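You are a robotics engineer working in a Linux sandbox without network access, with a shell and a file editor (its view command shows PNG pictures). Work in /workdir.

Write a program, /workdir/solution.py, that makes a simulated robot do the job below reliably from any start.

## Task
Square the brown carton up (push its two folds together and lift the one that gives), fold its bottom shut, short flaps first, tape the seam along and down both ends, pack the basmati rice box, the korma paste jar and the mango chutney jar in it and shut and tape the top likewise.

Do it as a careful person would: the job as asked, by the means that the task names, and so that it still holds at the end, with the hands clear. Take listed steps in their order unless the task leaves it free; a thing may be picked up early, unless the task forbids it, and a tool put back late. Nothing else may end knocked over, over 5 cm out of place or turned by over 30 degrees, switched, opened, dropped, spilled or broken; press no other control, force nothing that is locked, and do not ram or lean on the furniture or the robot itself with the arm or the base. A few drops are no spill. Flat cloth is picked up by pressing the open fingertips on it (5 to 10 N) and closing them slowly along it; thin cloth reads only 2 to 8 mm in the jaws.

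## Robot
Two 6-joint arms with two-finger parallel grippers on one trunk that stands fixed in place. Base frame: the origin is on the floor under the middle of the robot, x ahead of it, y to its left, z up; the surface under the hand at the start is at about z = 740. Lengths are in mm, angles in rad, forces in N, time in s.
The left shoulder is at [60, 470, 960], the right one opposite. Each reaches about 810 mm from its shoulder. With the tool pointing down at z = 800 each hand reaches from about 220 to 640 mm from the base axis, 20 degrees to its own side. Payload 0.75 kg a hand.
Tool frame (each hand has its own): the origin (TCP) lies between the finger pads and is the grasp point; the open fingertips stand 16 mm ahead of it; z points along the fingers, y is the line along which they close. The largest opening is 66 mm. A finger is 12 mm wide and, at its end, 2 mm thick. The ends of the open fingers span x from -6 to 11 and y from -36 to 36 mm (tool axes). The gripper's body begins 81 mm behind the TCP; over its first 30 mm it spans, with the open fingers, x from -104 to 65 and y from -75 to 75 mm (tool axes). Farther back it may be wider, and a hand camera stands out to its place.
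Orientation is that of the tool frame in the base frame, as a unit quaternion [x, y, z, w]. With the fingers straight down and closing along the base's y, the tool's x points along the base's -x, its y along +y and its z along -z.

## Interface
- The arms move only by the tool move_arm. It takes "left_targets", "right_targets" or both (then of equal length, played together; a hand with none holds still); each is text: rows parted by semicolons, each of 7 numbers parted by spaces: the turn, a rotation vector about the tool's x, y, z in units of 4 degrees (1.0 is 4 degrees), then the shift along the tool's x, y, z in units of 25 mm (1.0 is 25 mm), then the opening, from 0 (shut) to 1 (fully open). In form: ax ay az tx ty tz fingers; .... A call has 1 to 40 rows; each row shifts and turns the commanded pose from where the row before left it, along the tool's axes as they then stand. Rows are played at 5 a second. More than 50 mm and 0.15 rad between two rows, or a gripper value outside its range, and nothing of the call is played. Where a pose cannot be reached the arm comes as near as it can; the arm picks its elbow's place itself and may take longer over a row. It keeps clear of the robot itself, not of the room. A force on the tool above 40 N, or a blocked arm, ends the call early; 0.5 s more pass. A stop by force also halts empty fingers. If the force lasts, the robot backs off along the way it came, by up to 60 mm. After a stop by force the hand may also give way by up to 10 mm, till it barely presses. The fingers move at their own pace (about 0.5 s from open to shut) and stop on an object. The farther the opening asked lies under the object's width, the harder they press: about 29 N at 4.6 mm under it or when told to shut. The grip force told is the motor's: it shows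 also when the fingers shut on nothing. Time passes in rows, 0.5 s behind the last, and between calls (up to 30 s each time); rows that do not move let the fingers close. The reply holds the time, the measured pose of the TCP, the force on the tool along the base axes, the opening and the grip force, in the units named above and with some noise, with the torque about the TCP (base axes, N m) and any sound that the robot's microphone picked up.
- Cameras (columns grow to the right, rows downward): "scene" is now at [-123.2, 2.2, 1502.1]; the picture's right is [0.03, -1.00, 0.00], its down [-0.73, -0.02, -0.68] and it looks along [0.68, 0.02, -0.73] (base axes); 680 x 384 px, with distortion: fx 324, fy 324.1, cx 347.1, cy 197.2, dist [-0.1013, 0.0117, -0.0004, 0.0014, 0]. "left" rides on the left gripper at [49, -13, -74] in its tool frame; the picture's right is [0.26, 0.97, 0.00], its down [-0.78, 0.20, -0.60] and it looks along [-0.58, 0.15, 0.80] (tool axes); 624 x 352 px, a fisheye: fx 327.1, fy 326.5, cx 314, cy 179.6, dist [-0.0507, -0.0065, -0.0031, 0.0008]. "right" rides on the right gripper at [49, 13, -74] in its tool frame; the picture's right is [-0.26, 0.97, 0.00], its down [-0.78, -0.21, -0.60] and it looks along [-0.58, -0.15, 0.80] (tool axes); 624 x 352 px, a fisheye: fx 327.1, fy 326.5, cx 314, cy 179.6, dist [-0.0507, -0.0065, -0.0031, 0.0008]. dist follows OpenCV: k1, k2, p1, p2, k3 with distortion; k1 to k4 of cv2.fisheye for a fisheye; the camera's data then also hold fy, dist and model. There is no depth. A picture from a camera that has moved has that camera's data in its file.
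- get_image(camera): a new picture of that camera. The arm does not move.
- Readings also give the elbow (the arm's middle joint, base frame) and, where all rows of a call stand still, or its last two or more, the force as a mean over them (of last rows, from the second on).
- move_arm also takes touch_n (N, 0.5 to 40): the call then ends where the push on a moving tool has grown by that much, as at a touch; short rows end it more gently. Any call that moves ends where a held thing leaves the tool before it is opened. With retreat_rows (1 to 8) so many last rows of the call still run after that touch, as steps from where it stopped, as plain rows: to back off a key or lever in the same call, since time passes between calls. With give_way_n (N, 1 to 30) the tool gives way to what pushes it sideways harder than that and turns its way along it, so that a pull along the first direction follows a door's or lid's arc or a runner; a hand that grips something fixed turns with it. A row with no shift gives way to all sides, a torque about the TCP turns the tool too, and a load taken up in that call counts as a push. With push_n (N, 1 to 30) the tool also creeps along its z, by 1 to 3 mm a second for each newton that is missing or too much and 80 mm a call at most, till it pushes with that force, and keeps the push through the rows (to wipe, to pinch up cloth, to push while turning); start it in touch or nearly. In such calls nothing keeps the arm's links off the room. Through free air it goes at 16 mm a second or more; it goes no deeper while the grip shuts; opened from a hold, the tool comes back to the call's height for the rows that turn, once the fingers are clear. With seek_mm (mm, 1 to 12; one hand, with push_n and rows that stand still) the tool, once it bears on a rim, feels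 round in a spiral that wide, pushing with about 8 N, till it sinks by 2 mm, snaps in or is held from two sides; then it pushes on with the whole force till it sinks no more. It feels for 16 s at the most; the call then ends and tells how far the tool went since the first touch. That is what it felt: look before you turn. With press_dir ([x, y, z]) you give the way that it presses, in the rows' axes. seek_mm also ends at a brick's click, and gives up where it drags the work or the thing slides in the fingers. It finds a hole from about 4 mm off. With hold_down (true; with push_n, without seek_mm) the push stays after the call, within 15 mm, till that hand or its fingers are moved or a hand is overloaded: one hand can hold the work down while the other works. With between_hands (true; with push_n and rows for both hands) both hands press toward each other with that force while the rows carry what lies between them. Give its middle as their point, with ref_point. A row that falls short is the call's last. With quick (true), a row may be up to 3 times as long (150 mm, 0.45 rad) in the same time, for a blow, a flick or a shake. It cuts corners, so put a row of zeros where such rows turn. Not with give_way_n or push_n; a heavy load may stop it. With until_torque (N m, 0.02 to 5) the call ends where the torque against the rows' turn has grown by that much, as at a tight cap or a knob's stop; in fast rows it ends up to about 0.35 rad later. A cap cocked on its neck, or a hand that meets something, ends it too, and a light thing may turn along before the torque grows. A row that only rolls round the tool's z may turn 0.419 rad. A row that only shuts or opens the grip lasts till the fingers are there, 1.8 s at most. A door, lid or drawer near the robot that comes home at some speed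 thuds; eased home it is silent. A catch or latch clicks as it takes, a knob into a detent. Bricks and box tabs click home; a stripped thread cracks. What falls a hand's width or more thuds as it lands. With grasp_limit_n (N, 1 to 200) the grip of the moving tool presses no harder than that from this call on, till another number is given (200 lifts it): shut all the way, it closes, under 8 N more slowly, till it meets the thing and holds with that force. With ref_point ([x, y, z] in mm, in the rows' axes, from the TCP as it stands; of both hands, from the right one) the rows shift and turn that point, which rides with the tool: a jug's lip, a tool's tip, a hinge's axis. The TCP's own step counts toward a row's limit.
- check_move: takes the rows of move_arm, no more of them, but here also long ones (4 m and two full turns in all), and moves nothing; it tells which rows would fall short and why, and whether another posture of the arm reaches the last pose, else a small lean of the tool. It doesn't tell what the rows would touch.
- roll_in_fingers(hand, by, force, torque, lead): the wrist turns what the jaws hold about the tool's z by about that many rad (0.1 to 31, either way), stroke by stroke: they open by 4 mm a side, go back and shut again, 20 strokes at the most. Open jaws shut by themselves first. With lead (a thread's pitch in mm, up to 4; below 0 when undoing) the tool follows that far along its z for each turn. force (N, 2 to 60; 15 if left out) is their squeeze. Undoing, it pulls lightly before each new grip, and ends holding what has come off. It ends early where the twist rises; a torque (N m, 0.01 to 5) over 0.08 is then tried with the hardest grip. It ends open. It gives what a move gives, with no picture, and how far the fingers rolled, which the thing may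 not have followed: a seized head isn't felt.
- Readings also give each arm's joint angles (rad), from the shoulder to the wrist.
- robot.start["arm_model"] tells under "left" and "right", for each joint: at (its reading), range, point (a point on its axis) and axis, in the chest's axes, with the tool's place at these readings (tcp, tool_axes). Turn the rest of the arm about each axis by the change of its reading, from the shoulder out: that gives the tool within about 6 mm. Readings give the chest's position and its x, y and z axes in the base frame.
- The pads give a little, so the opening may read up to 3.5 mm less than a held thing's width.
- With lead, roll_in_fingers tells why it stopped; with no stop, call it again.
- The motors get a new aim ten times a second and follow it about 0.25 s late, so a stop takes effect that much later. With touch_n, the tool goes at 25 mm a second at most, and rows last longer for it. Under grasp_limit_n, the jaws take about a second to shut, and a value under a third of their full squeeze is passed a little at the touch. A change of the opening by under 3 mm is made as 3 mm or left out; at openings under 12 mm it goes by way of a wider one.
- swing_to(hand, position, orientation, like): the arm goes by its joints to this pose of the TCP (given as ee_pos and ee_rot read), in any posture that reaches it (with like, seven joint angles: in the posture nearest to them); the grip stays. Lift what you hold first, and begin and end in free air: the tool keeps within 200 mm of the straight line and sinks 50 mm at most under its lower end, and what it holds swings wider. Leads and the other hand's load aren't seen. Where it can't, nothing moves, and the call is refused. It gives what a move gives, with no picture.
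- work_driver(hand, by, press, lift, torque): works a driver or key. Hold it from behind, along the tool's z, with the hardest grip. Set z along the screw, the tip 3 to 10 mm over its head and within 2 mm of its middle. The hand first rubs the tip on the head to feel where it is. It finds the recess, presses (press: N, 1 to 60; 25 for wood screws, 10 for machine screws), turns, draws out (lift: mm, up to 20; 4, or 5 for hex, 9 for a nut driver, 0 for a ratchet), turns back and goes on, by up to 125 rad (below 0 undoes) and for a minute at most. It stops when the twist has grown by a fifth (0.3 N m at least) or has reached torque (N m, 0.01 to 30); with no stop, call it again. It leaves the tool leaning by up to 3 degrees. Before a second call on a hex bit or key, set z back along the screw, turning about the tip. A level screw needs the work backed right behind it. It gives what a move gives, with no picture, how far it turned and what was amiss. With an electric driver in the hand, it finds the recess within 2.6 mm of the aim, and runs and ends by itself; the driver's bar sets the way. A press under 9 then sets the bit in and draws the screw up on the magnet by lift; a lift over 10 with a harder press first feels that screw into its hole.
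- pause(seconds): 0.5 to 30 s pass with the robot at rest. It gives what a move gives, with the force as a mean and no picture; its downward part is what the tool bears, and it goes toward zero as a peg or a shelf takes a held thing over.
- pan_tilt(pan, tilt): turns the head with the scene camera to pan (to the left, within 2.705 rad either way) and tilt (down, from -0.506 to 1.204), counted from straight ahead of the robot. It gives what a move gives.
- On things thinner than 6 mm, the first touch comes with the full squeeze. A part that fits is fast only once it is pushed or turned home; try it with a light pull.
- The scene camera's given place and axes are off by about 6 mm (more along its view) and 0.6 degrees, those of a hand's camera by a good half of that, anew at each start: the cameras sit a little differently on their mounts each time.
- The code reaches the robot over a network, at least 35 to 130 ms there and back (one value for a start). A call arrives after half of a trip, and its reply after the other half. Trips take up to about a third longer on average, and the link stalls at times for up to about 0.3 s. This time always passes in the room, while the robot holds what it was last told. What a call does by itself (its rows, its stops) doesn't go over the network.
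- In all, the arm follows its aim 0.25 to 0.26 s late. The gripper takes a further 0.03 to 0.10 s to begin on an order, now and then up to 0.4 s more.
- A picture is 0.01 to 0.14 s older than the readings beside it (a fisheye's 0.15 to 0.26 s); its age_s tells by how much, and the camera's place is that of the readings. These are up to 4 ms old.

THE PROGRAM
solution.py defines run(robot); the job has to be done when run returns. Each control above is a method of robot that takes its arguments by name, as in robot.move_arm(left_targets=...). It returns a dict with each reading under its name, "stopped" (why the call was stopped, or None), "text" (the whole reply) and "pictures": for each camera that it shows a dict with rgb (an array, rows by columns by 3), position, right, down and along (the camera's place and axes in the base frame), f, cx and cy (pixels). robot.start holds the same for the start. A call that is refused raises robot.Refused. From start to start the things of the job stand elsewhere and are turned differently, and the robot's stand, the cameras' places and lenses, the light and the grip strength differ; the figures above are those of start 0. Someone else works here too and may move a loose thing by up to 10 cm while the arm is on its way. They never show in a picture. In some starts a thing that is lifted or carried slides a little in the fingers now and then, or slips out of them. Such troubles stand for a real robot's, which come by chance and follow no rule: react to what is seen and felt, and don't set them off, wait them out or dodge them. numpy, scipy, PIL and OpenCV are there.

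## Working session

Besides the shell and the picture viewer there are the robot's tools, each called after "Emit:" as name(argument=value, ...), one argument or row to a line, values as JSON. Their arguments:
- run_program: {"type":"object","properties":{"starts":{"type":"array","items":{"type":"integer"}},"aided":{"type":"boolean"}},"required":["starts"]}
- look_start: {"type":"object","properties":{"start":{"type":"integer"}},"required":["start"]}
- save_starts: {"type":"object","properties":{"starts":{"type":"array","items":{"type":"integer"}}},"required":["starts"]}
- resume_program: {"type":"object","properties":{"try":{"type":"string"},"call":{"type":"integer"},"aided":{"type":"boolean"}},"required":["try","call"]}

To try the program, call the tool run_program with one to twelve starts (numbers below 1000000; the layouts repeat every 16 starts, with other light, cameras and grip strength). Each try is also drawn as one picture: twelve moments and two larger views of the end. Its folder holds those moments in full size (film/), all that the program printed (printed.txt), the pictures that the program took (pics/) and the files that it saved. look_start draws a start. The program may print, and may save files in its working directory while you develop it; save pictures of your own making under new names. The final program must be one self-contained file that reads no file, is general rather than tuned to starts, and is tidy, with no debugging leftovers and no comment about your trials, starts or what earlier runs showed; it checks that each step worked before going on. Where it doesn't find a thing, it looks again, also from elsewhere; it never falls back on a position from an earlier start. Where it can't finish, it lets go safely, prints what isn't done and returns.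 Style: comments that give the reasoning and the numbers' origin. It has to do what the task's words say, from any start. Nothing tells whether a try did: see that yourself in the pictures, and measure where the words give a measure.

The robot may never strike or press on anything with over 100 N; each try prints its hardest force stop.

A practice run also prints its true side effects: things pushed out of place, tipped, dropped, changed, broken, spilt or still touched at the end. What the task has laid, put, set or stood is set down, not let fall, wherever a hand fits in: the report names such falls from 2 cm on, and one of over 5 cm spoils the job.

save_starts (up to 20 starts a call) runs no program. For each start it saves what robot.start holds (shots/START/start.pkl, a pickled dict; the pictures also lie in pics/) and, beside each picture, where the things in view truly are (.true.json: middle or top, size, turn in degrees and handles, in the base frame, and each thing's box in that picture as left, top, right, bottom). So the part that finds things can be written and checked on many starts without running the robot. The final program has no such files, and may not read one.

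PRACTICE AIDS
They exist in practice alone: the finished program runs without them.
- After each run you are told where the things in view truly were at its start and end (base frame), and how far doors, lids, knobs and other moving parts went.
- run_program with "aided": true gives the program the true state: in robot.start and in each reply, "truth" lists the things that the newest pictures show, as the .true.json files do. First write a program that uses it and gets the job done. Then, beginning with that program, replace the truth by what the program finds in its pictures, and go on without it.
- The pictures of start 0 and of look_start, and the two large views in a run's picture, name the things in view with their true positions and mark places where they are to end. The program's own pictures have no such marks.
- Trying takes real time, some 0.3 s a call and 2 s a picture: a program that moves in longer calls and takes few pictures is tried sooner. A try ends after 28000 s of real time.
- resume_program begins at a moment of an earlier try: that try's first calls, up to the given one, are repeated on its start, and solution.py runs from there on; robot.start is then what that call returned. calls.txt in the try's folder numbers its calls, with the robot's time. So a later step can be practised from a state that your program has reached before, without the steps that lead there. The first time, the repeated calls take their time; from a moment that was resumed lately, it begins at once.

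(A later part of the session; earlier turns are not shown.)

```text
truly, at the start (base frame, mm): basmati rice box middle [524.0, 259.0, 773.0], turned -13.0 degrees; brown carton inside top [400.0, -55.0, 818.0], turned -90.0 degrees; korma paste jar middle [334.0, 209.0, 773.0], turned 10.0 degrees; mango chutney jar middle [411.0, 149.0, 773.0], turned 102.0 degrees; brown carton left bottom flap middle [360.0, -20.0, 748.0], turned to 0.0 degrees (shut 90.0, open 0.0); brown carton front bottom flap middle [356.0, -55.0, 742.0], turned to 0.0 degrees (shut 90.0, open 0.0); brown carton left wall middle [445.0, -20.0, 748.0], turned to 2.0 degrees (shut 90.0, open 0.0); lid middle [334.0, 209.0, 802.0], turned 10.0 degrees; brown carton back bottom flap middle [356.0, -205.0, 751.0], turned to 0.0 degrees (shut 90.0, open 0.0); lid middle [411.0, 149.0, 802.0], turned 102.0 degrees; brown carton back wall middle [445.0, -205.0, 751.0], turned to 178.0 degrees (shut 90.0, open 0.0); brown carton left top flap middle [530.0, -20.0, 748.0], turned to 0.0 degrees (shut 90.0, open 0.0); brown carton front top flap middle [534.0, -55.0, 742.0], turned to 0.0 degrees (shut 90.0, open 0.0); brown carton back top flap middle [534.0, -205.0, 751.0], turned to 0.0 degrees (shut 90.0, open 0.0); gold star middle [445.0, 395.0, 777.0], turned -90.0 degrees; carton leaflet middle [732.0, -130.0, 873.0], turned -90.0 degrees
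truly, at the end (base frame, mm): brown carton middle [391.0, 14.0, 792.0], turned -32.0 degrees; wooden bead middle [380.0, 456.0, 752.0], turned 90.0 degrees; wooden bead middle [380.0, 518.0, 752.0], turned 90.0 degrees; gold star middle [445.0, 395.0, 777.0], turned -90.0 degrees; wooden bead middle [380.0, 580.0, 752.0], turned 90.0 degrees; wooden bead middle [442.0, 487.0, 752.0], turned 90.0 degrees; red tape gun middle [463.0, -468.0, 769.0], turned 11.0 degrees; wooden bead middle [442.0, 549.0, 752.0], turned 90.0 degrees; white candle middle [532.0, 468.0, 773.0], turned 90.0 degrees; white candle middle [532.0, 513.0, 773.0], turned 90.0 degrees; red candle middle [532.0, 423.0, 773.0], turned 90.0 degrees; red candle middle [532.0, 558.0, 773.0], turned 90.0 degrees; white candle middle [577.0, 468.0, 773.0], turned 90.0 degrees; red candle middle [577.0, 513.0, 773.0], turned 90.0 degrees; white candle middle [577.0, 423.0, 773.0], turned 90.0 degrees; candle holder middle [555.0, 490.0, 748.0], turned -90.0 degrees
truly, parts that move: brown carton left bottom flap turns from 90 (shut) to 0 (open) degrees: 0 at the start, -0.1 to 149.8 on the way, 89.8 at the end; brown carton front bottom flap turns from 90 (shut) to 0 (open) degrees: 0 at the start, -3.7 to 90.3 on the way, 90 at the end; brown carton left wall turns from 90 (shut) to 0 (open) degrees: 2 at the start, 2 to 135 on the way, 87.5 at the end; brown carton back bottom flap turns from 90 (shut) to 0 (open) degrees: 0 at the start, -3.1 to 90.3 on the way, 90 at the end; brown carton back wall turns from 90 (shut) to 0 (open) degrees: 178 at the start, 45 to 178 on the way, 92.5 at the end; brown carton left top flap turns from 90 (shut) to 0 (open) degrees: 0 at the start, -72.8 to 110 on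 the way, 90 at the end; brown carton front top flap turns from 90 (shut) to 0 (open) degrees: 0 at the start, -75.7 to 90.3 on the way, 90.3 at the end; brown carton back top flap turns from 90 (shut) to 0 (open) degrees: 0 at the start, -76.2 to 90.4 on the way, 90.2 at the end

start 62: the program ran to its end; ended at 807 s after 413 calls; force stops 0; side effects: none; picture: runs/136_start62/film.png
truly, at the start (base frame, mm): brown carton middle [445.0, -105.0, 742.0], turned -90.0 degrees; basmati rice box middle [484.0, 146.0, 773.0], turned 132.0 degrees; brown carton inside top [400.0, -105.0, 818.0], turned -90.0 degrees; korma paste jar middle [313.0, 103.0, 773.0], turned 172.0 degrees; mango chutney jar middle [619.0, 138.0, 773.0], turned -79.0 degrees; lid middle [313.0, 103.0, 802.0], turned 172.0 degrees; brown carton front bottom flap middle [356.0, -105.0, 742.0], turned to 0.0 degrees (shut 90.0, open 0.0); brown carton left bottom flap middle [360.0, -70.0, 748.0], turned to 0.0 degrees (shut 90.0, open 0.0); brown carton back bottom flap middle [356.0, -255.0, 751.0], turned to 0.0 degrees (shut 90.0, open 0.0); brown carton left wall middle [445.0, -70.0, 748.0], turned to 2.0 degrees (shut 90.0, open 0.0); brown carton back wall middle [445.0, -255.0, 751.0], turned to 178.0 degrees (shut 90.0, open 0.0); brown carton left top flap middle [530.0, -70.0, 748.0], turned to 0.0 degrees (shut 90.0, open 0.0); brown carton front top flap middle [534.0, -105.0, 742.0], turned to 0.0 degrees (shut 90.0, open 0.0); brown carton back top flap middle [534.0, -255.0, 751.0], turned to 0.0 degrees (shut 90.0, open 0.0); gold star middle [445.0, 345.0, 777.0], turned -90.0 degrees; lid middle [619.0, 138.0, 802.0], turned -79.0 degrees
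truly, at the end (base frame, mm): brown carton middle [397.0, -1.0, 792.0], turned -42.0 degrees; basmati rice box middle [291.0, -15.0, 780.0], turned 40.0 degrees; korma paste jar middle [335.0, -90.0, 777.0], turned 108.0 degrees; mango chutney jar middle [580.0, 206.0, 767.0], turned 36.0 degrees; lid middle [335.0, -90.0, 806.0], turned 108.0 degrees; brown carton back bottom flap middle [323.0, -90.0, 742.0], turned to 90.1 degrees (shut 90.0, open 0.0); brown carton back wall middle [297.0, -118.0, 792.0], turned to 92.0 degrees (shut 90.0, open 0.0); brown carton left bottom flap middle [293.0, -9.0, 745.0], turned to 89.8 degrees (shut 90.0, open 0.0); brown carton front bottom flap middle [371.0, -30.0, 742.0], turned to 90.1 degrees (shut 90.0, open 0.0); brown carton left wall middle [264.0, 15.0, 792.0], turned to 88.0 degrees (shut 90.0, open 0.0); brown carton right bottom flap middle [401.0, -110.0, 745.0], turned to 89.8 degrees (shut 90.0, open 0.0); brown carton back top flap middle [281.0, -136.0, 872.0], turned to -39.5 degrees (shut 90.0, open 0.0); brown carton right wall middle [430.0, -135.0, 792.0], turned to 88.0 degrees (shut 90.0, open 0.0); brown carton left top flap middle [247.0, 30.0, 869.0], turned to -37.4 degrees (shut 90.0, open 0.0); brown carton front top flap middle [411.0, 14.0, 875.0], turned to -33.9 degrees (shut 90.0, open 0.0); brown carton right top flap middle [447.0, -150.0, 870.0], turned to -36.7 degrees (shut 90.0, open 0.0)
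truly, parts that move: brown carton front bottom flap turns from 90 (shut) to 0 (open) degrees: 0 at the start, -4.9 to 90.4 on the way, 90.1 at the end; brown carton left bottom flap turns from 90 (shut) to 0 (open) degrees: 0 at the start, 0 to 149.7 on the way, 89.8 at the end; brown carton back bottom flap turns from 90 (shut) to 0 (open) degrees: 0 at the start, -3.8 to 90.3 on the way, 90.1 at the end; brown carton left wall turns from 90 (shut) to 0 (open) degrees: 2 at the start, 2 to 135 on the way, 88 at the end; brown carton back wall turns from 90 (shut) to 0 (open) degrees: 178 at the start, 45 to 178 on the way, 92 at the end; brown carton left top flap turns from 90 (shut) to 0 (open) degrees: 0 at the start, -74.7 to 0 on the way, -37.4 at the end; brown carton front top flap turns from 90 (shut) to 0 (open) degrees: 0 at the start, -69.7 to 13.6 on the way, -33.9 at the end; brown carton back top flap turns from 90 (shut) to 0 (open) degrees: 0 at the start, -78.8 to 11.2 on the way, -39.5 at the end

start 63: the program ran to its end; ended at 1118 s after 519 calls; force stops 0; side effects: none; picture: runs/136_start63/film.png
truly, at the start (base frame, mm): brown carton middle [437.0, -145.0, 742.0], turned -89.0 degrees; basmati rice box middle [556.0, 176.0, 773.0], turned -138.0 degrees; brown carton inside top [392.0, -146.0, 818.0], turned -89.0 degrees; korma paste jar middle [387.0, 24.0, 773.0], turned 79.0 degrees; mango chutney jar middle [299.0, 35.0, 773.0], turned 11.0 degrees; lid middle [299.0, 35.0, 802.0], turned 11.0 degrees; lid middle [387.0, 24.0, 802.0], turned 79.0 degrees; gold star middle [445.0, 245.0, 777.0], turned -90.0 degrees; brown carton left bottom flap middle [352.0, -111.0, 748.0], turned to 0.0 degrees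 (shut 90.0, open 0.0); wooden bead middle [380.0, 306.0, 752.0], turned 90.0 degrees; brown carton left wall middle [436.0, -110.0, 748.0], turned to 2.0 degrees (shut 90.0, open 0.0); brown carton front bottom flap middle [348.0, -146.0, 742.0], turned to 0.0 degrees (shut 90.0, open 0.0); red candle middle [532.0, 273.0, 773.0], turned 90.0 degrees; wooden bead middle [442.0, 337.0, 752.0], turned 90.0 degrees; brown carton left top flap middle [521.0, -109.0, 748.0], turned to 0.0 degrees (shut 90.0, open 0.0); brown carton back bottom flap middle [350.0, -296.0, 751.0], turned to 0.0 degrees (shut 90.0, open 0.0)
truly, at the end (base frame, mm): brown carton middle [386.0, 19.0, 792.0], turned -32.0 degrees; wooden bead middle [380.0, 430.0, 752.0], turned 90.0 degrees; wooden bead middle [380.0, 368.0, 752.0], turned 90.0 degrees; wooden bead middle [442.0, 399.0, 752.0], turned 90.0 degrees; wooden bead middle [380.0, 306.0, 752.0], turned 90.0 degrees; wooden bead middle [442.0, 337.0, 752.0], turned 90.0 degrees; red candle middle [532.0, 408.0, 773.0], turned 90.0 degrees; red tree stand middle [485.0, 610.0, 855.0], turned -90.0 degrees; white candle middle [532.0, 363.0, 773.0], turned 90.0 degrees; gold star middle [445.0, 245.0, 777.0], turned -87.0 degrees; white candle middle [532.0, 318.0, 773.0], turned 90.0 degrees; red candle middle [577.0, 408.0, 773.0], turned 90.0 degrees; red candle middle [577.0, 363.0, 773.0], turned 90.0 degrees; red candle middle [532.0, 273.0, 773.0], turned 90.0 degrees; red tape gun middle [551.0, -597.0, 769.0], turned 9.0 degrees; candle holder middle [555.0, 340.0, 748.0], turned -90.0 degrees
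truly, parts that move: brown carton left bottom flap turns from 90 (shut) to 0 (open) degrees: 0 at the start, 0 to 149.8 on the way, 89.7 at the end; brown carton left wall turns from 90 (shut) to 0 (open) degrees: 2 at the start, 2 to 135 on the way, 87.4 at the end; brown carton front bottom flap turns from 90 (shut) to 0 (open) degrees: 0 at the start, -3.1 to 90.3 on the way, 90 at the end; brown carton left top flap turns from 90 (shut) to 0 (open) degrees: 0 at the start, -70.4 to 109.7 on the way, 90 at the end; brown carton back bottom flap turns from 90 (shut) to 0 (open) degrees: 0 at the start, -3 to 90.3 on the way, 90 at the end; brown carton back wall turns from 90 (shut) to 0 (open) degrees: 178 at the start, 45 to 178 on the way, 92.6 at the end; brown carton front top flap turns from 90 (shut) to 0 (open) degrees: 0 at the start, -76 to 90.3 on the way, 90.3 at the end; brown carton back top flap turns from 90 (shut) to 0 (open) degrees: 0 at the start, -78.2 to 90.4 on the way, 90.2 at the end

start 64: the program ran to its end; ended at 2058 s after 930 calls; force stops 0; side effects: none; picture: runs/136_start64/film.png
truly, at the start (base frame, mm): basmati rice box middle [599.0, 146.0, 773.0], turned 169.0 degrees; brown carton inside top [360.0, -138.0, 818.0], turned -99.0 degrees; korma paste jar middle [384.0, 104.0, 773.0], turned -155.0 degrees; mango chutney jar middle [480.0, 38.0, 773.0], turned 110.0 degrees; brown carton back wall middle [380.0, -293.0, 751.0], turned to 178.0 degrees (shut 90.0, open 0.0); brown carton back top flap middle [468.0, -308.0, 751.0], turned to 0.0 degrees (shut 90.0, open 0.0); brown carton back bottom flap middle [293.0, -279.0, 751.0], turned to 0.0 degrees (shut 90.0, open 0.0); lid middle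 [384.0, 104.0, 802.0], turned -155.0 degrees; brown carton left wall middle [410.0, -111.0, 748.0], turned to 2.0 degrees (shut 90.0, open 0.0); brown carton front top flap middle [492.0, -160.0, 742.0], turned to 0.0 degrees (shut 90.0, open 0.0); brown carton front bottom flap middle [317.0, -131.0, 742.0], turned to 0.0 degrees (shut 90.0, open 0.0); brown carton left top flap middle [494.0, -125.0, 748.0], turned to 0.0 degrees (shut 90.0, open 0.0); brown carton left bottom flap middle [326.0, -97.0, 748.0], turned to 0.0 degrees (shut 90.0, open 0.0); lid middle [480.0, 38.0, 802.0], turned 110.0 degrees; carton leaflet middle [699.0, -169.0, 873.0], turned -84.0 degrees; red tape gun middle [438.0, -523.0, 769.0], turned 1.0 degrees
truly, at the end (base frame, mm): brown carton middle [387.0, 13.0, 792.0], turned -30.0 degrees; wooden bead middle [380.0, 480.0, 752.0], turned 90.0 degrees; wooden bead middle [380.0, 418.0, 752.0], turned 90.0 degrees; wooden bead middle [380.0, 356.0, 752.0], turned 90.0 degrees; wooden bead middle [442.0, 449.0, 752.0], turned 90.0 degrees; red tape gun middle [453.0, -519.0, 769.0], turned 2.0 degrees; wooden bead middle [442.0, 387.0, 752.0], turned 90.0 degrees; gold star middle [445.0, 295.0, 777.0], turned -90.0 degrees; red candle middle [532.0, 458.0, 773.0], turned 90.0 degrees; white candle middle [532.0, 413.0, 773.0], turned 90.0 degrees; white candle middle [532.0, 368.0, 773.0], turned 90.0 degrees; red tree stand middle [485.0, 660.0, 855.0], turned -90.0 degrees; red candle middle [532.0, 323.0, 773.0], turned 90.0 degrees; red candle middle [577.0, 458.0, 773.0], turned 90.0 degrees; red candle middle [577.0, 413.0, 773.0], turned 90.0 degrees; candle holder middle [555.0, 390.0, 748.0], turned -90.0 degrees
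truly, parts that move: brown carton back wall turns from 90 (shut) to 0 (open) degrees: 178 at the start, 45 to 178 on the way, 92 at the end; brown carton back top flap turns from 90 (shut) to 0 (open) degrees: 0 at the start, -76.8 to 90.4 on the way, 90.2 at the end; brown carton back bottom flap turns from 90 (shut) to 0 (open) degrees: 0 at the start, -3 to 90.3 on the way, 90 at the end; brown carton left wall turns from 90 (shut) to 0 (open) degrees: 2 at the start, 2 to 135 on the way, 88 at the end; brown carton front top flap turns from 90 (shut) to 0 (open) degrees: 0 at the start, -75.5 to 90.3 on the way, 90.3 at the end; brown carton front bottom flap turns from 90 (shut) to 0 (open) degrees: 0 at the start, -5.2 to 90.3 on the way, 90 at the end; brown carton left top flap turns from 90 (shut) to 0 (open) degrees: 0 at the start, -73.8 to 109.5 on the way, 90 at the end; brown carton left bottom flap turns from 90 (shut) to 0 (open) degrees: 0 at the start, 0 to 149.6 on the way, 89.8 at the end

start 67: the program ran to its end; ended at 1003 s after 448 calls; force stops 0; side effects: none; picture: runs/136_start67/film.png
truly, at the start (base frame, mm): brown carton middle [445.0, -55.0, 742.0], turned -90.0 degrees; basmati rice box middle [561.0, 149.0, 773.0], turned 129.0 degrees; brown carton inside top [400.0, -55.0, 818.0], turned -90.0 degrees; korma paste jar middle [395.0, 218.0, 773.0], turned 142.0 degrees; mango chutney jar middle [500.0, 273.0, 773.0], turned -144.0 degrees; lid middle [500.0, 273.0, 802.0], turned -144.0 degrees; lid middle [395.0, 218.0, 802.0], turned 142.0 degrees; brown carton front bottom flap middle [356.0, -55.0, 742.0], turned to 0.0 degrees (shut 90.0, open 0.0); gold star middle [445.0, 395.0, 777.0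], turned -90.0 degrees; brown carton left bottom flap middle [360.0, -20.0, 748.0], turned to 0.0 degrees (shut 90.0, open 0.0); brown carton back bottom flap middle [356.0, -205.0, 751.0], turned to 0.0 degrees (shut 90.0, open 0.0); red candle middle [532.0, 423.0, 773.0], turned 90.0 degrees; brown carton left wall middle [445.0, -20.0, 748.0], turned to 2.0 degrees (shut 90.0, open 0.0); brown carton back wall middle [445.0, -205.0, 751.0], turned to 178.0 degrees (shut 90.0, open 0.0); white candle middle [577.0, 423.0, 773.0], turned 90.0 degrees; white candle middle [532.0, 468.0, 773.0], turned 90.0 degrees
truly, at the end (base frame, mm): brown carton middle [391.0, 9.0, 792.0], turned -32.0 degrees; wooden bead middle [380.0, 456.0, 752.0], turned 90.0 degrees; wooden bead middle [380.0, 518.0, 752.0], turned 90.0 degrees; gold star middle [445.0, 395.0, 777.0], turned -90.0 degrees; wooden bead middle [380.0, 580.0, 752.0], turned 90.0 degrees; wooden bead middle [442.0, 487.0, 752.0], turned 90.0 degrees; wooden bead middle [442.0, 549.0, 752.0], turned 90.0 degrees; red tape gun middle [462.0, -471.0, 769.0], turned 10.0 degrees; white candle middle [532.0, 468.0, 773.0], turned 90.0 degrees; red candle middle [532.0, 423.0, 773.0], turned 90.0 degrees; white candle middle [532.0, 513.0, 773.0], turned 90.0 degrees; red candle middle [532.0, 558.0, 773.0], turned 90.0 degrees; white candle middle [577.0, 468.0, 773.0], turned 90.0 degrees; white candle middle [577.0, 423.0, 773.0], turned 90.0 degrees; red candle middle [577.0, 513.0, 773.0], turned 90.0 degrees; candle holder middle [555.0, 490.0, 748.0], turned -90.0 degrees
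truly, parts that move: brown carton front bottom flap turns from 90 (shut) to 0 (open) degrees: 0 at the start, -3.6 to 90.3 on the way, 90 at the end; brown carton left bottom flap turns from 90 (shut) to 0 (open) degrees: 0 at the start, 0 to 149.4 on the way, 89.8 at the end; brown carton back bottom flap turns from 90 (shut) to 0 (open) degrees: 0 at the start, -2.9 to 90.3 on the way, 90 at the end; brown carton left wall turns from 90 (shut) to 0 (open) degrees: 2 at the start, 2 to 135 on the way, 87.4 at the end; brown carton back wall turns from 90 (shut) to 0 (open) degrees: 178 at the start, 45 to 178 on the way, 92.6 at the end; brown carton front top flap turns from 90 (shut) to 0 (open) degrees: 0 at the start, -76.9 to 90.3 on the way, 90.3 at the end; brown carton left top flap turns from 90 (shut) to 0 (open) degrees: 0 at the start, -74.5 to 109.7 on the way, 90 at the end; brown carton back top flap turns from 90 (shut) to 0 (open) degrees: 0 at the start, -76.4 to 90.4 on the way, 90.2 at the end

start 68: the program ran to its end; ended at 1095 s after 503 calls; force stops 0; side effects: none; picture: runs/136_start68/film.png
truly, at the start (base frame, mm): brown carton middle [416.0, -123.0, 742.0], turned -95.0 degrees; basmati rice box middle [576.0, 154.0, 773.0], turned -12.0 degrees; brown carton inside top [372.0, -120.0, 818.0], turned -95.0 degrees; korma paste jar middle [304.0, 58.0, 773.0], turned 22.0 degrees; mango chutney jar middle [403.0, 205.0, 773.0], turned -109.0 degrees; lid middle [403.0, 205.0, 802.0], turned -109.0 degrees; brown carton front bottom flap middle [328.0, -116.0, 742.0], turned to 0.0 degrees (shut 90.0, open 0.0); lid middle [304.0, 58.0, 802.0], turned 22.0 degrees; brown carton left bottom flap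 middle [335.0, -81.0, 748.0], turned to 0.0 degrees (shut 90.0, open 0.0); brown carton back bottom flap middle [314.0, -265.0, 751.0], turned to 0.0 degrees (shut 90.0, open 0.0); brown carton left wall middle [419.0, -89.0, 748.0], turned to 2.0 degrees (shut 90.0, open 0.0); brown carton back wall middle [403.0, -273.0, 751.0], turned to 178.0 degrees (shut 90.0, open 0.0); brown carton left top flap middle [504.0, -96.0, 748.0], turned to 0.0 degrees (shut 90.0, open 0.0); brown carton front top flap middle [504.0, -131.0, 742.0], turned to 0.0 degrees (shut 90.0, open 0.0); brown carton back top flap middle [491.0, -281.0, 751.0], turned to 0.0 degrees (shut 90.0, open 0.0); gold star middle [395.0, 345.0, 777.0], turned -90.0 degrees
truly, at the end (base frame, mm): brown carton middle [395.0, 11.0, 792.0], turned -31.0 degrees; wooden bead middle [330.0, 468.0, 752.0], turned 90.0 degrees; wooden bead middle [330.0, 406.0, 752.0], turned 90.0 degrees; wooden bead middle [330.0, 530.0, 752.0], turned 90.0 degrees; wooden bead middle [392.0, 437.0, 752.0], turned 90.0 degrees; wooden bead middle [392.0, 499.0, 752.0], turned 90.0 degrees; red tape gun middle [413.0, -516.0, 769.0], turned 11.0 degrees; gold star middle [395.0, 345.0, 777.0], turned -90.0 degrees; white candle middle [482.0, 463.0, 773.0], turned 90.0 degrees; red candle middle [482.0, 508.0, 773.0], turned 90.0 degrees; white candle middle [482.0, 418.0, 773.0], turned 90.0 degrees; red candle middle [482.0, 373.0, 773.0], turned 90.0 degrees; red candle middle [527.0, 463.0, 773.0], turned 90.0 degrees; red candle middle [527.0, 508.0, 773.0], turned 90.0 degrees; white candle middle [527.0, 418.0, 773.0], turned 90.0 degrees; candle holder middle [505.0, 440.0, 748.0], turned -90.0 degrees
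truly, parts that move: brown carton front bottom flap turns from 90 (shut) to 0 (open) degrees: 0 at the start, -4.3 to 90.4 on the way, 90 at the end; brown carton left bottom flap turns from 90 (shut) to 0 (open) degrees: 0 at the start, -0.2 to 149.2 on the way, 89.7 at the end; brown carton back bottom flap turns from 90 (shut) to 0 (open) degrees: 0 at the start, -3 to 90.4 on the way, 90 at the end; brown carton left wall turns from 90 (shut) to 0 (open) degrees: 2 at the start, 2 to 135 on the way, 88.8 at the end; brown carton back wall turns from 90 (shut) to 0 (open) degrees: 178 at the start, 45 to 178 on the way, 91.2 at the end; brown carton left top flap turns from 90 (shut) to 0 (open) degrees: 0 at the start, -74.4 to 109 on the way, 90 at the end; brown carton front top flap turns from 90 (shut) to 0 (open) degrees: 0 at the start, -72.7 to 90.4 on the way, 90.3 at the end; brown carton back top flap turns from 90 (shut) to 0 (open) degrees: 0 at the start, -78.3 to 90.5 on the way, 90.2 at the end
```

```bash
cd /workdir; ./st 136
```

```text
## 136_start43 1:calibrate 2:room 3:room 4:fetch 5:open_up 6:stand_up 7:short 8:long 9:tape 10:g 11:ok 12:tip_over 13:set_upright 14:splay 15:pack 16:pack 17:pack 18:pack 19:top 20:tape 21:g 22:ok done 
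!! [309] the rice box is not under the hand :: good_under_hand:1072 < pick:1292 < pack:1396
## 136_start44 1:calibrate 2:room 3:room 4:fetch 5:open_up 6:stand_up 7:short 8:long 9:tape 10:g 11:ok 12:tip_over 13:set_upright 14:splay 15:pack 16:pack 17:pack 18:top 19:tape 20:g 21:ok done 
      mango jar score 0.49 LOW
## 136_start50 1:calibrate 2:room 3:room 4:fetch 5:fetch 6:open_up 7:stand_up 8:short 9:long 10:tape 11:g 12:ok 13:tip_over 14:set_upright 15:splay 16:pack 17:pack 18:pack 19:top 20:tape 21:g 22:ok done 
   [4] carton EYE-OFF [-2.8 12.9] 0.6
## 136_start53 1:calibrate 2:room 3:room 4:room 5:fetch 6:fetch 7:fetch 8:open_up 9:stand_up 10:short 11:long 12:tape 13:g 14:ok 15:tip_over 16:set_upright 17:splay 18:pack 19:pack 20:pack 21:top 22:tape 23:g 24:tape 25:g 26:ok done 
## 136_start57 1:calibrate 2:room 3:room 4:fetch 5:room 6:fetch 7:fetch 8:open_up 9:stand_up 10:short 11:long 12:tape 13:g 14:ok 15:tip_over 16:set_upright 17:splay 18:pack 19:pack 20:pack 21:top 22:tape 23:g 24:tape 25:g 26:tape 27:g 28:ok done 
## 136_start58 1:calibrate 2:room 3:fetch 4:open_up 5:stand_up 6:short 7:long 8:tape 9:g 10:tape 11:g 12:ok 13:tip_over 14:set_upright 15:splay 16:pack 17:pack 18:pack 19:top 20:tape 21:g 22:tape 23:g 24:tape 25:g 26:tape 27:g 28:tape 29:g 30:tape 31:g 32:ok done 
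## 136_start61 1:calibrate 2:room 3:fetch 4:open_up 5:stand_up 6:short 7:long 8:tape 9:g 10:ok 11:tip_over 12:set_upright 13:splay 14:pack 15:pack 16:pack 17:top 18:tape 19:g 20:ok done 
## 136_start62 1:calibrate 2:room 3:room 4:room 5:fetch 6:open_up 7:stand_up 8:short 9:long 10:tape 11:g 12:ok 13:tip_over 14:set_upright 15:splay 16:pack 17:pack 18:pack 19:pack 20:room 
!! [94] row 8 (left hand): the held thing left the tool :: put:1315 < make_room:1385
      mango jar score 0.42 LOW
!! [319] row 6 (left hand): the held thing left the tool :: put:1315 < pack:1401
!! [329] the rice box is not under the hand :: good_under_hand:1072 < pick:1292 < pack:1396
      mango jar score 0.42 LOW
!! [388] the mango jar is nowhere to be seen :: goods:1066 < next_step:1216
!! END [412] GiveUp('patience') :: count:2167
## 136_start63 1:calibrate 2:room 3:room 4:room 5:fetch 6:open_up 7:open_up 8:stand_up 9:short 10:long 11:tape 12:g 13:ok 14:tip_over 15:set_upright 16:splay 17:pack 18:pack 19:pack 20:top 21:tape 22:g 23:ok done 
   [133] carton_by_hands EYE-OFF [-7.8  2.4] 3.5
## 136_start64 1:calibrate 2:room 3:room 4:room 5:fetch 6:fetch 7:open_up 8:stand_up 9:short 10:long 11:tape 12:g 13:ok 14:tip_over 15:set_upright 16:splay 17:pack 18:pack 19:pack 20:top 21:tape 22:g 23:tape 24:g 25:tape 26:g 27:tape 28:g 29:tape 30:g 31:tape 32:g 33:tape 34:g 35:tape 
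   [293] carton_by_hands EYE-OFF [-14.7   3.3] 0.2
!! END [929] GiveUp('too many tries at tape') :: count:1245 < count:2168
## 136_start67 1:calibrate 2:room 3:fetch 4:open_up 5:stand_up 6:short 7:long 8:tape 9:g 10:ok 11:tip_over 12:set_upright 13:splay 14:pack 15:pack 16:pack 17:top 18:tape 19:g 20:ok done 
## 136_start68 1:calibrate 2:room 3:room 4:fetch 5:open_up 6:stand_up 7:short 8:long 9:tape 10:g 11:ok 12:tip_over 13:set_upright 14:splay 15:pack 16:room 17:pack 18:pack 19:pack 20:top 21:tape 22:g 23:ok done 
!! [294] the rice box is not under the hand :: good_under_hand:1072 < pick:1292 < pack:1396
```

```bash
cd /workdir && cat work/sn.py; cat tl; python3 work/sn.py 136 | cut -c1-220
```

```text
import re,sys,glob,numpy as np
for f in sorted(glob.glob(f'/workdir/runs/{sys.argv[1]}*/log.txt')):
    out=[]; first=None; snap=False
    for l in open(f):
        m=re.search(r'\[(\d+)\] roller .*?: \[([^]]*)\]',l)
        if m and first is None: first=int(m[1]); out.append(f'@{first}')
        if m: out.append('R'+str(np.array(m[2].split(),float).round().astype(int)).replace('  ',' '))
        if 'heard' in l and 'snap' in l: snap=True
        m=re.search(r'^  \[(\d+)\].*true \[([^]]*)\]',l)
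        if m and snap and first: out.append(f'SNAP+{int(m[1])-first}({",".join(m[2].split())})'); snap=False
        if l.startswith('!!') and out: out.append('!!')
        m=re.search(r'tape_on .*?: (.*)',l)
        if m and out: print(f.split('/')[-2][-2:],*out,'=>',np.round(eval(m[1]),2).tolist()); out=[]; first=None; snap=False
    if out: print(f.split('/')[-2][-2:],*out)
#!/bin/bash
# tl run_start [first last]: the taping, line by line
grep -v score runs/${1:-$(ls runs | tail -1)}/log.txt | sed 's/\[ \+/[/g; s/  \+/ /g' | awk '/^ \[[0-9]*\] r .*est/{if(l)print l; l=$0; next} /^ est/{if(l){sub(/\| est.*/,"",l); print l "|" $0}; l=""; next} /roller|>>|!!|tape_on|under|^==/{if(l)print l; l=""; print}' | grep -v 'est \[-[3-5][0-9][0-9]' | sed 's/ r \[[^]]*\]//; s/ guess \[[^]]*\]//' | sed -n "${2:-1},${3:-200}p" | cut -c1-${W:-150}
43 @211 R[188 35 14] R[188 35 12] R[190 35 14] SNAP+32(276,-39,16) => [1.0, 68.0, 58.0]
43 @443 R[189 35 28] SNAP+6(-130,-5,-54) SNAP+9(-129,-9,-34) R[190 35 21] R[190 35 22] SNAP+35(133,1,-46) SNAP+36(254,-33,20) => [1.0, 68.0, 68.0]
44 @207 R[184 35 12] R[184 35  8] R[186 35  7] SNAP+29(271,-41,7) => [1.0, 68.0, 60.0]
44 @427 R[182 35 10] SNAP+5(-130,-11,-51) SNAP+7(-128,-14,-40) R[183 35  6] R[184 35  6] SNAP+32(132,-10,-43) SNAP+33(256,-31,21) => [1.0, 68.0, 68.0]
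50 @217 R[184 35 14] R[186 35 12] R[186 35 12] SNAP+28(270,-32,7) => [1.0, 66.0, 60.0]
50 @426 R[185 35 12] SNAP+3(-134,-11,-52) SNAP+4(-132,-13,-38) R[186 35  8] R[186 35  8] SNAP+29(252,-28,21) => [1.0, 68.0, 68.0]
53 @255 R[186 35 12] R[186 35 16] R[188 35 16] SNAP+28(277,-41,8) => [1.0, 68.0, 60.0]
53 @469 R[184 35 10] SNAP+4(-128,-6,-36) R[186 35 20] SNAP+10(-45,3,15) R[186 35 21] SNAP+27(142,0,-48) SNAP+28(265,-34,9) => [0.83, 68.0, 68.0]
53 @537 R[187 35 10] SNAP+2(-128,-15,-51) SNAP+4(-129,-9,-38) R[188 35 21] R[188 35 21] SNAP+29(267,-35,16) => [1.0, 68.0, 68.0]
57 @249 R[189 35 26] R[194 35 26] R[197 35 28] SNAP+30(292,-31,-9) => [1.0, 68.0, 60.0]
57 @466 R[189 35 18] SNAP+2(-127,-7,-50) SNAP+5(-125,-10,-32) SNAP+9(-87,3,15) R[188 35 10] R[190 35 10] SNAP+31(255,-33,26) => [1.0, 68.0, 0.0]
57 @540 R[186 35 12] SNAP+5(-126,9,-36) R[186 35 12] SNAP+12(21,19,16) R[186 35 12] SNAP+31(261,-18,12) => [1.0, 68.0, 0.0]
57 @613 R[184 35 22] SNAP+5(-127,-8,-37) R[184 35 22] R[184 35 22] SNAP+29(130,-11,-59) SNAP+31(254,-44,18) => [1.0, 68.0, 68.0]
58 @182 R[186 35 12] R[187 35 24] SNAP+11(22,0,17) R[188 35 26] SNAP+29(279,-43,2) => [0.73, 68.0, 62.0]
58 @253 R[186 35 22] R[188 35 20] R[189 35 23] SNAP+28(287,-36,3) => [1.0, 68.0, 60.0]
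58 @471 R[186 35 10] SNAP+2(-126,-8,-49) SNAP+5(-126,1,-31) R[186 35 26] SNAP+12(17,7,15) R[188 35 28] SNAP+30(269,-34,17) => [0.63, 68.0, 68.0]
58 @543 R[187 35 12] SNAP+2(-123,-5,-55) SNAP+5(-123,1,-34) R[188 35 26] SNAP+12(22,6,15) R[188 35 26] SNAP+30(273,-37,11) => [0.66, 68.0, 68.0]
58 @616 R[186 35 10] SNAP+2(-129,-5,-54) SNAP+5(-127,2,-34) R[186 35 22] SNAP+12(18,5,15) R[186 35 22] SNAP+31(264,-35,13) => [0.76, 68.0, 68.0]
58 @689 R[187 35  8] SNAP+2(-127,-6,-51) SNAP+5(-129,3,-33) R[188 35 23] SNAP+12(19,7,15) R[188 35 23] SNAP+29(141,3,-46) SNAP+30(267,-33,11) => [0.76, 68.0, 68.0]
58 @761 R[188 35 11] SNAP+2(-129,-7,-50) SNAP+4(-130,0,-36) R[188 35 22] SNAP+10(-48,7,15) R[188 35 22] SNAP+29(262,-36,12) => [0.85, 68.0, 68.0]
58 @831 R[186 35 14] SNAP+2(-127,-4,-51) SNAP+5(-127,2,-35) R[185 35 24] R[185 35 24] SNAP+30(263,-34,13) => [1.0, 68.0, 68.0]
61 @178 R[184 35 22] R[186 35 20] R[188 35 21] SNAP+30(278,-40,9) => [1.0, 68.0, 58.0]
61 @395 R[188 35 21] SNAP+2(-127,-12,-51) SNAP+4(-126,-12,-38) R[189 35 17] R[189 35 18] SNAP+30(261,-33,22) => [1.0, 68.0, 68.0]
62 @219 R[185 35 29] R[187 35 28] R[189 35 30] SNAP+30(273,-41,4) => [1.0, 68.0, 60.0]
63 @243 R[183 35 13] R[184 35 11] R[186 35 12] SNAP+30(280,-42,12) => [1.0, 66.0, 58.0]
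63 @465 R[186 35 14] SNAP+4(-122,-13,-40) R[186 35 10] R[188 35 10] SNAP+30(268,-33,23) => [1.0, 68.0, 68.0]
64 @238 R[186 35 10] R[186 35 14] R[188 35 14] SNAP+29(278,-39,5) => [1.0, 66.0, 60.0]
64 @450 R[186 35 10] SNAP+2(-123,-11,-52) SNAP+5(-121,-3,-33) R[185 35 23] SNAP+11(-38,7,15) R[187 35 24] SNAP+31(270,-36,14) => [0.76, 68.0, 68.0]
64 @524 R[184 35 11] SNAP+2(-122,-7,-52) SNAP+4(-122,0,-33) R[184 35 23] SNAP+10(-39,7,14) R[185 35 24] SNAP+29(270,-34,11) => [0.85, 68.0, 68.0]
64 @595 R[186 35 10] SNAP+2(-122,-10,-52) SNAP+4(-122,1,-34) R[186 35 21] SNAP+10(-39,8,15) R[186 35 22] SNAP+29(268,-33,15) => [0.85, 68.0, 68.0]
64 @666 R[186 35  6] SNAP+4(-121,4,-36) R[186 35 20] SNAP+10(-40,9,15) R[186 35 21] SNAP+26(137,-1,-61) SNAP+28(273,-34,3) => [0.85, 68.0, 68.0]
64 @735 R[186 35  8] SNAP+2(-122,-5,-52) SNAP+4(-122,2,-37) R[185 35 22] SNAP+11(22,2,15) R[188 35 24] SNAP+29(270,-40,16) => [0.85, 68.0, 68.0]
64 @805 R[186 35 10] SNAP+2(-121,-8,-51) SNAP+4(-119,4,-34) R[185 35 26] SNAP+11(25,5,16) R[186 35 26] SNAP+29(274,-41,11) => [0.85, 68.0, 68.0]
64 @875 R[186 35 12] SNAP+2(-121,-7,-49) SNAP+5(-121,3,-30) R[186 35 24] SNAP+12(23,1,15) R[186 35 24] SNAP+30(269,-42,11) => [0.85, 68.0, 68.0]
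67 @179 R[188 35 10] R[188 35 10] R[190 35 10] SNAP+29(276,-38,6) => [1.0, 68.0, 62.0]
67 @394 R[190 35 23] R[190 35 20] R[192 35 20] SNAP+30(265,-38,24) => [1.0, 68.0, 68.0]
68 @199 R[180 35 20] R[184 35 20] R[187 35 22] SNAP+29(269,-38,7) => [1.0, 68.0, 60.0]
68 @449 R[187 35 20] SNAP+3(-131,-13,-50) SNAP+4(-130,-14,-34) R[188 35 16] R[189 35 16] SNAP+30(258,-37,27) => [1.0, 68.0, 68.0]
```

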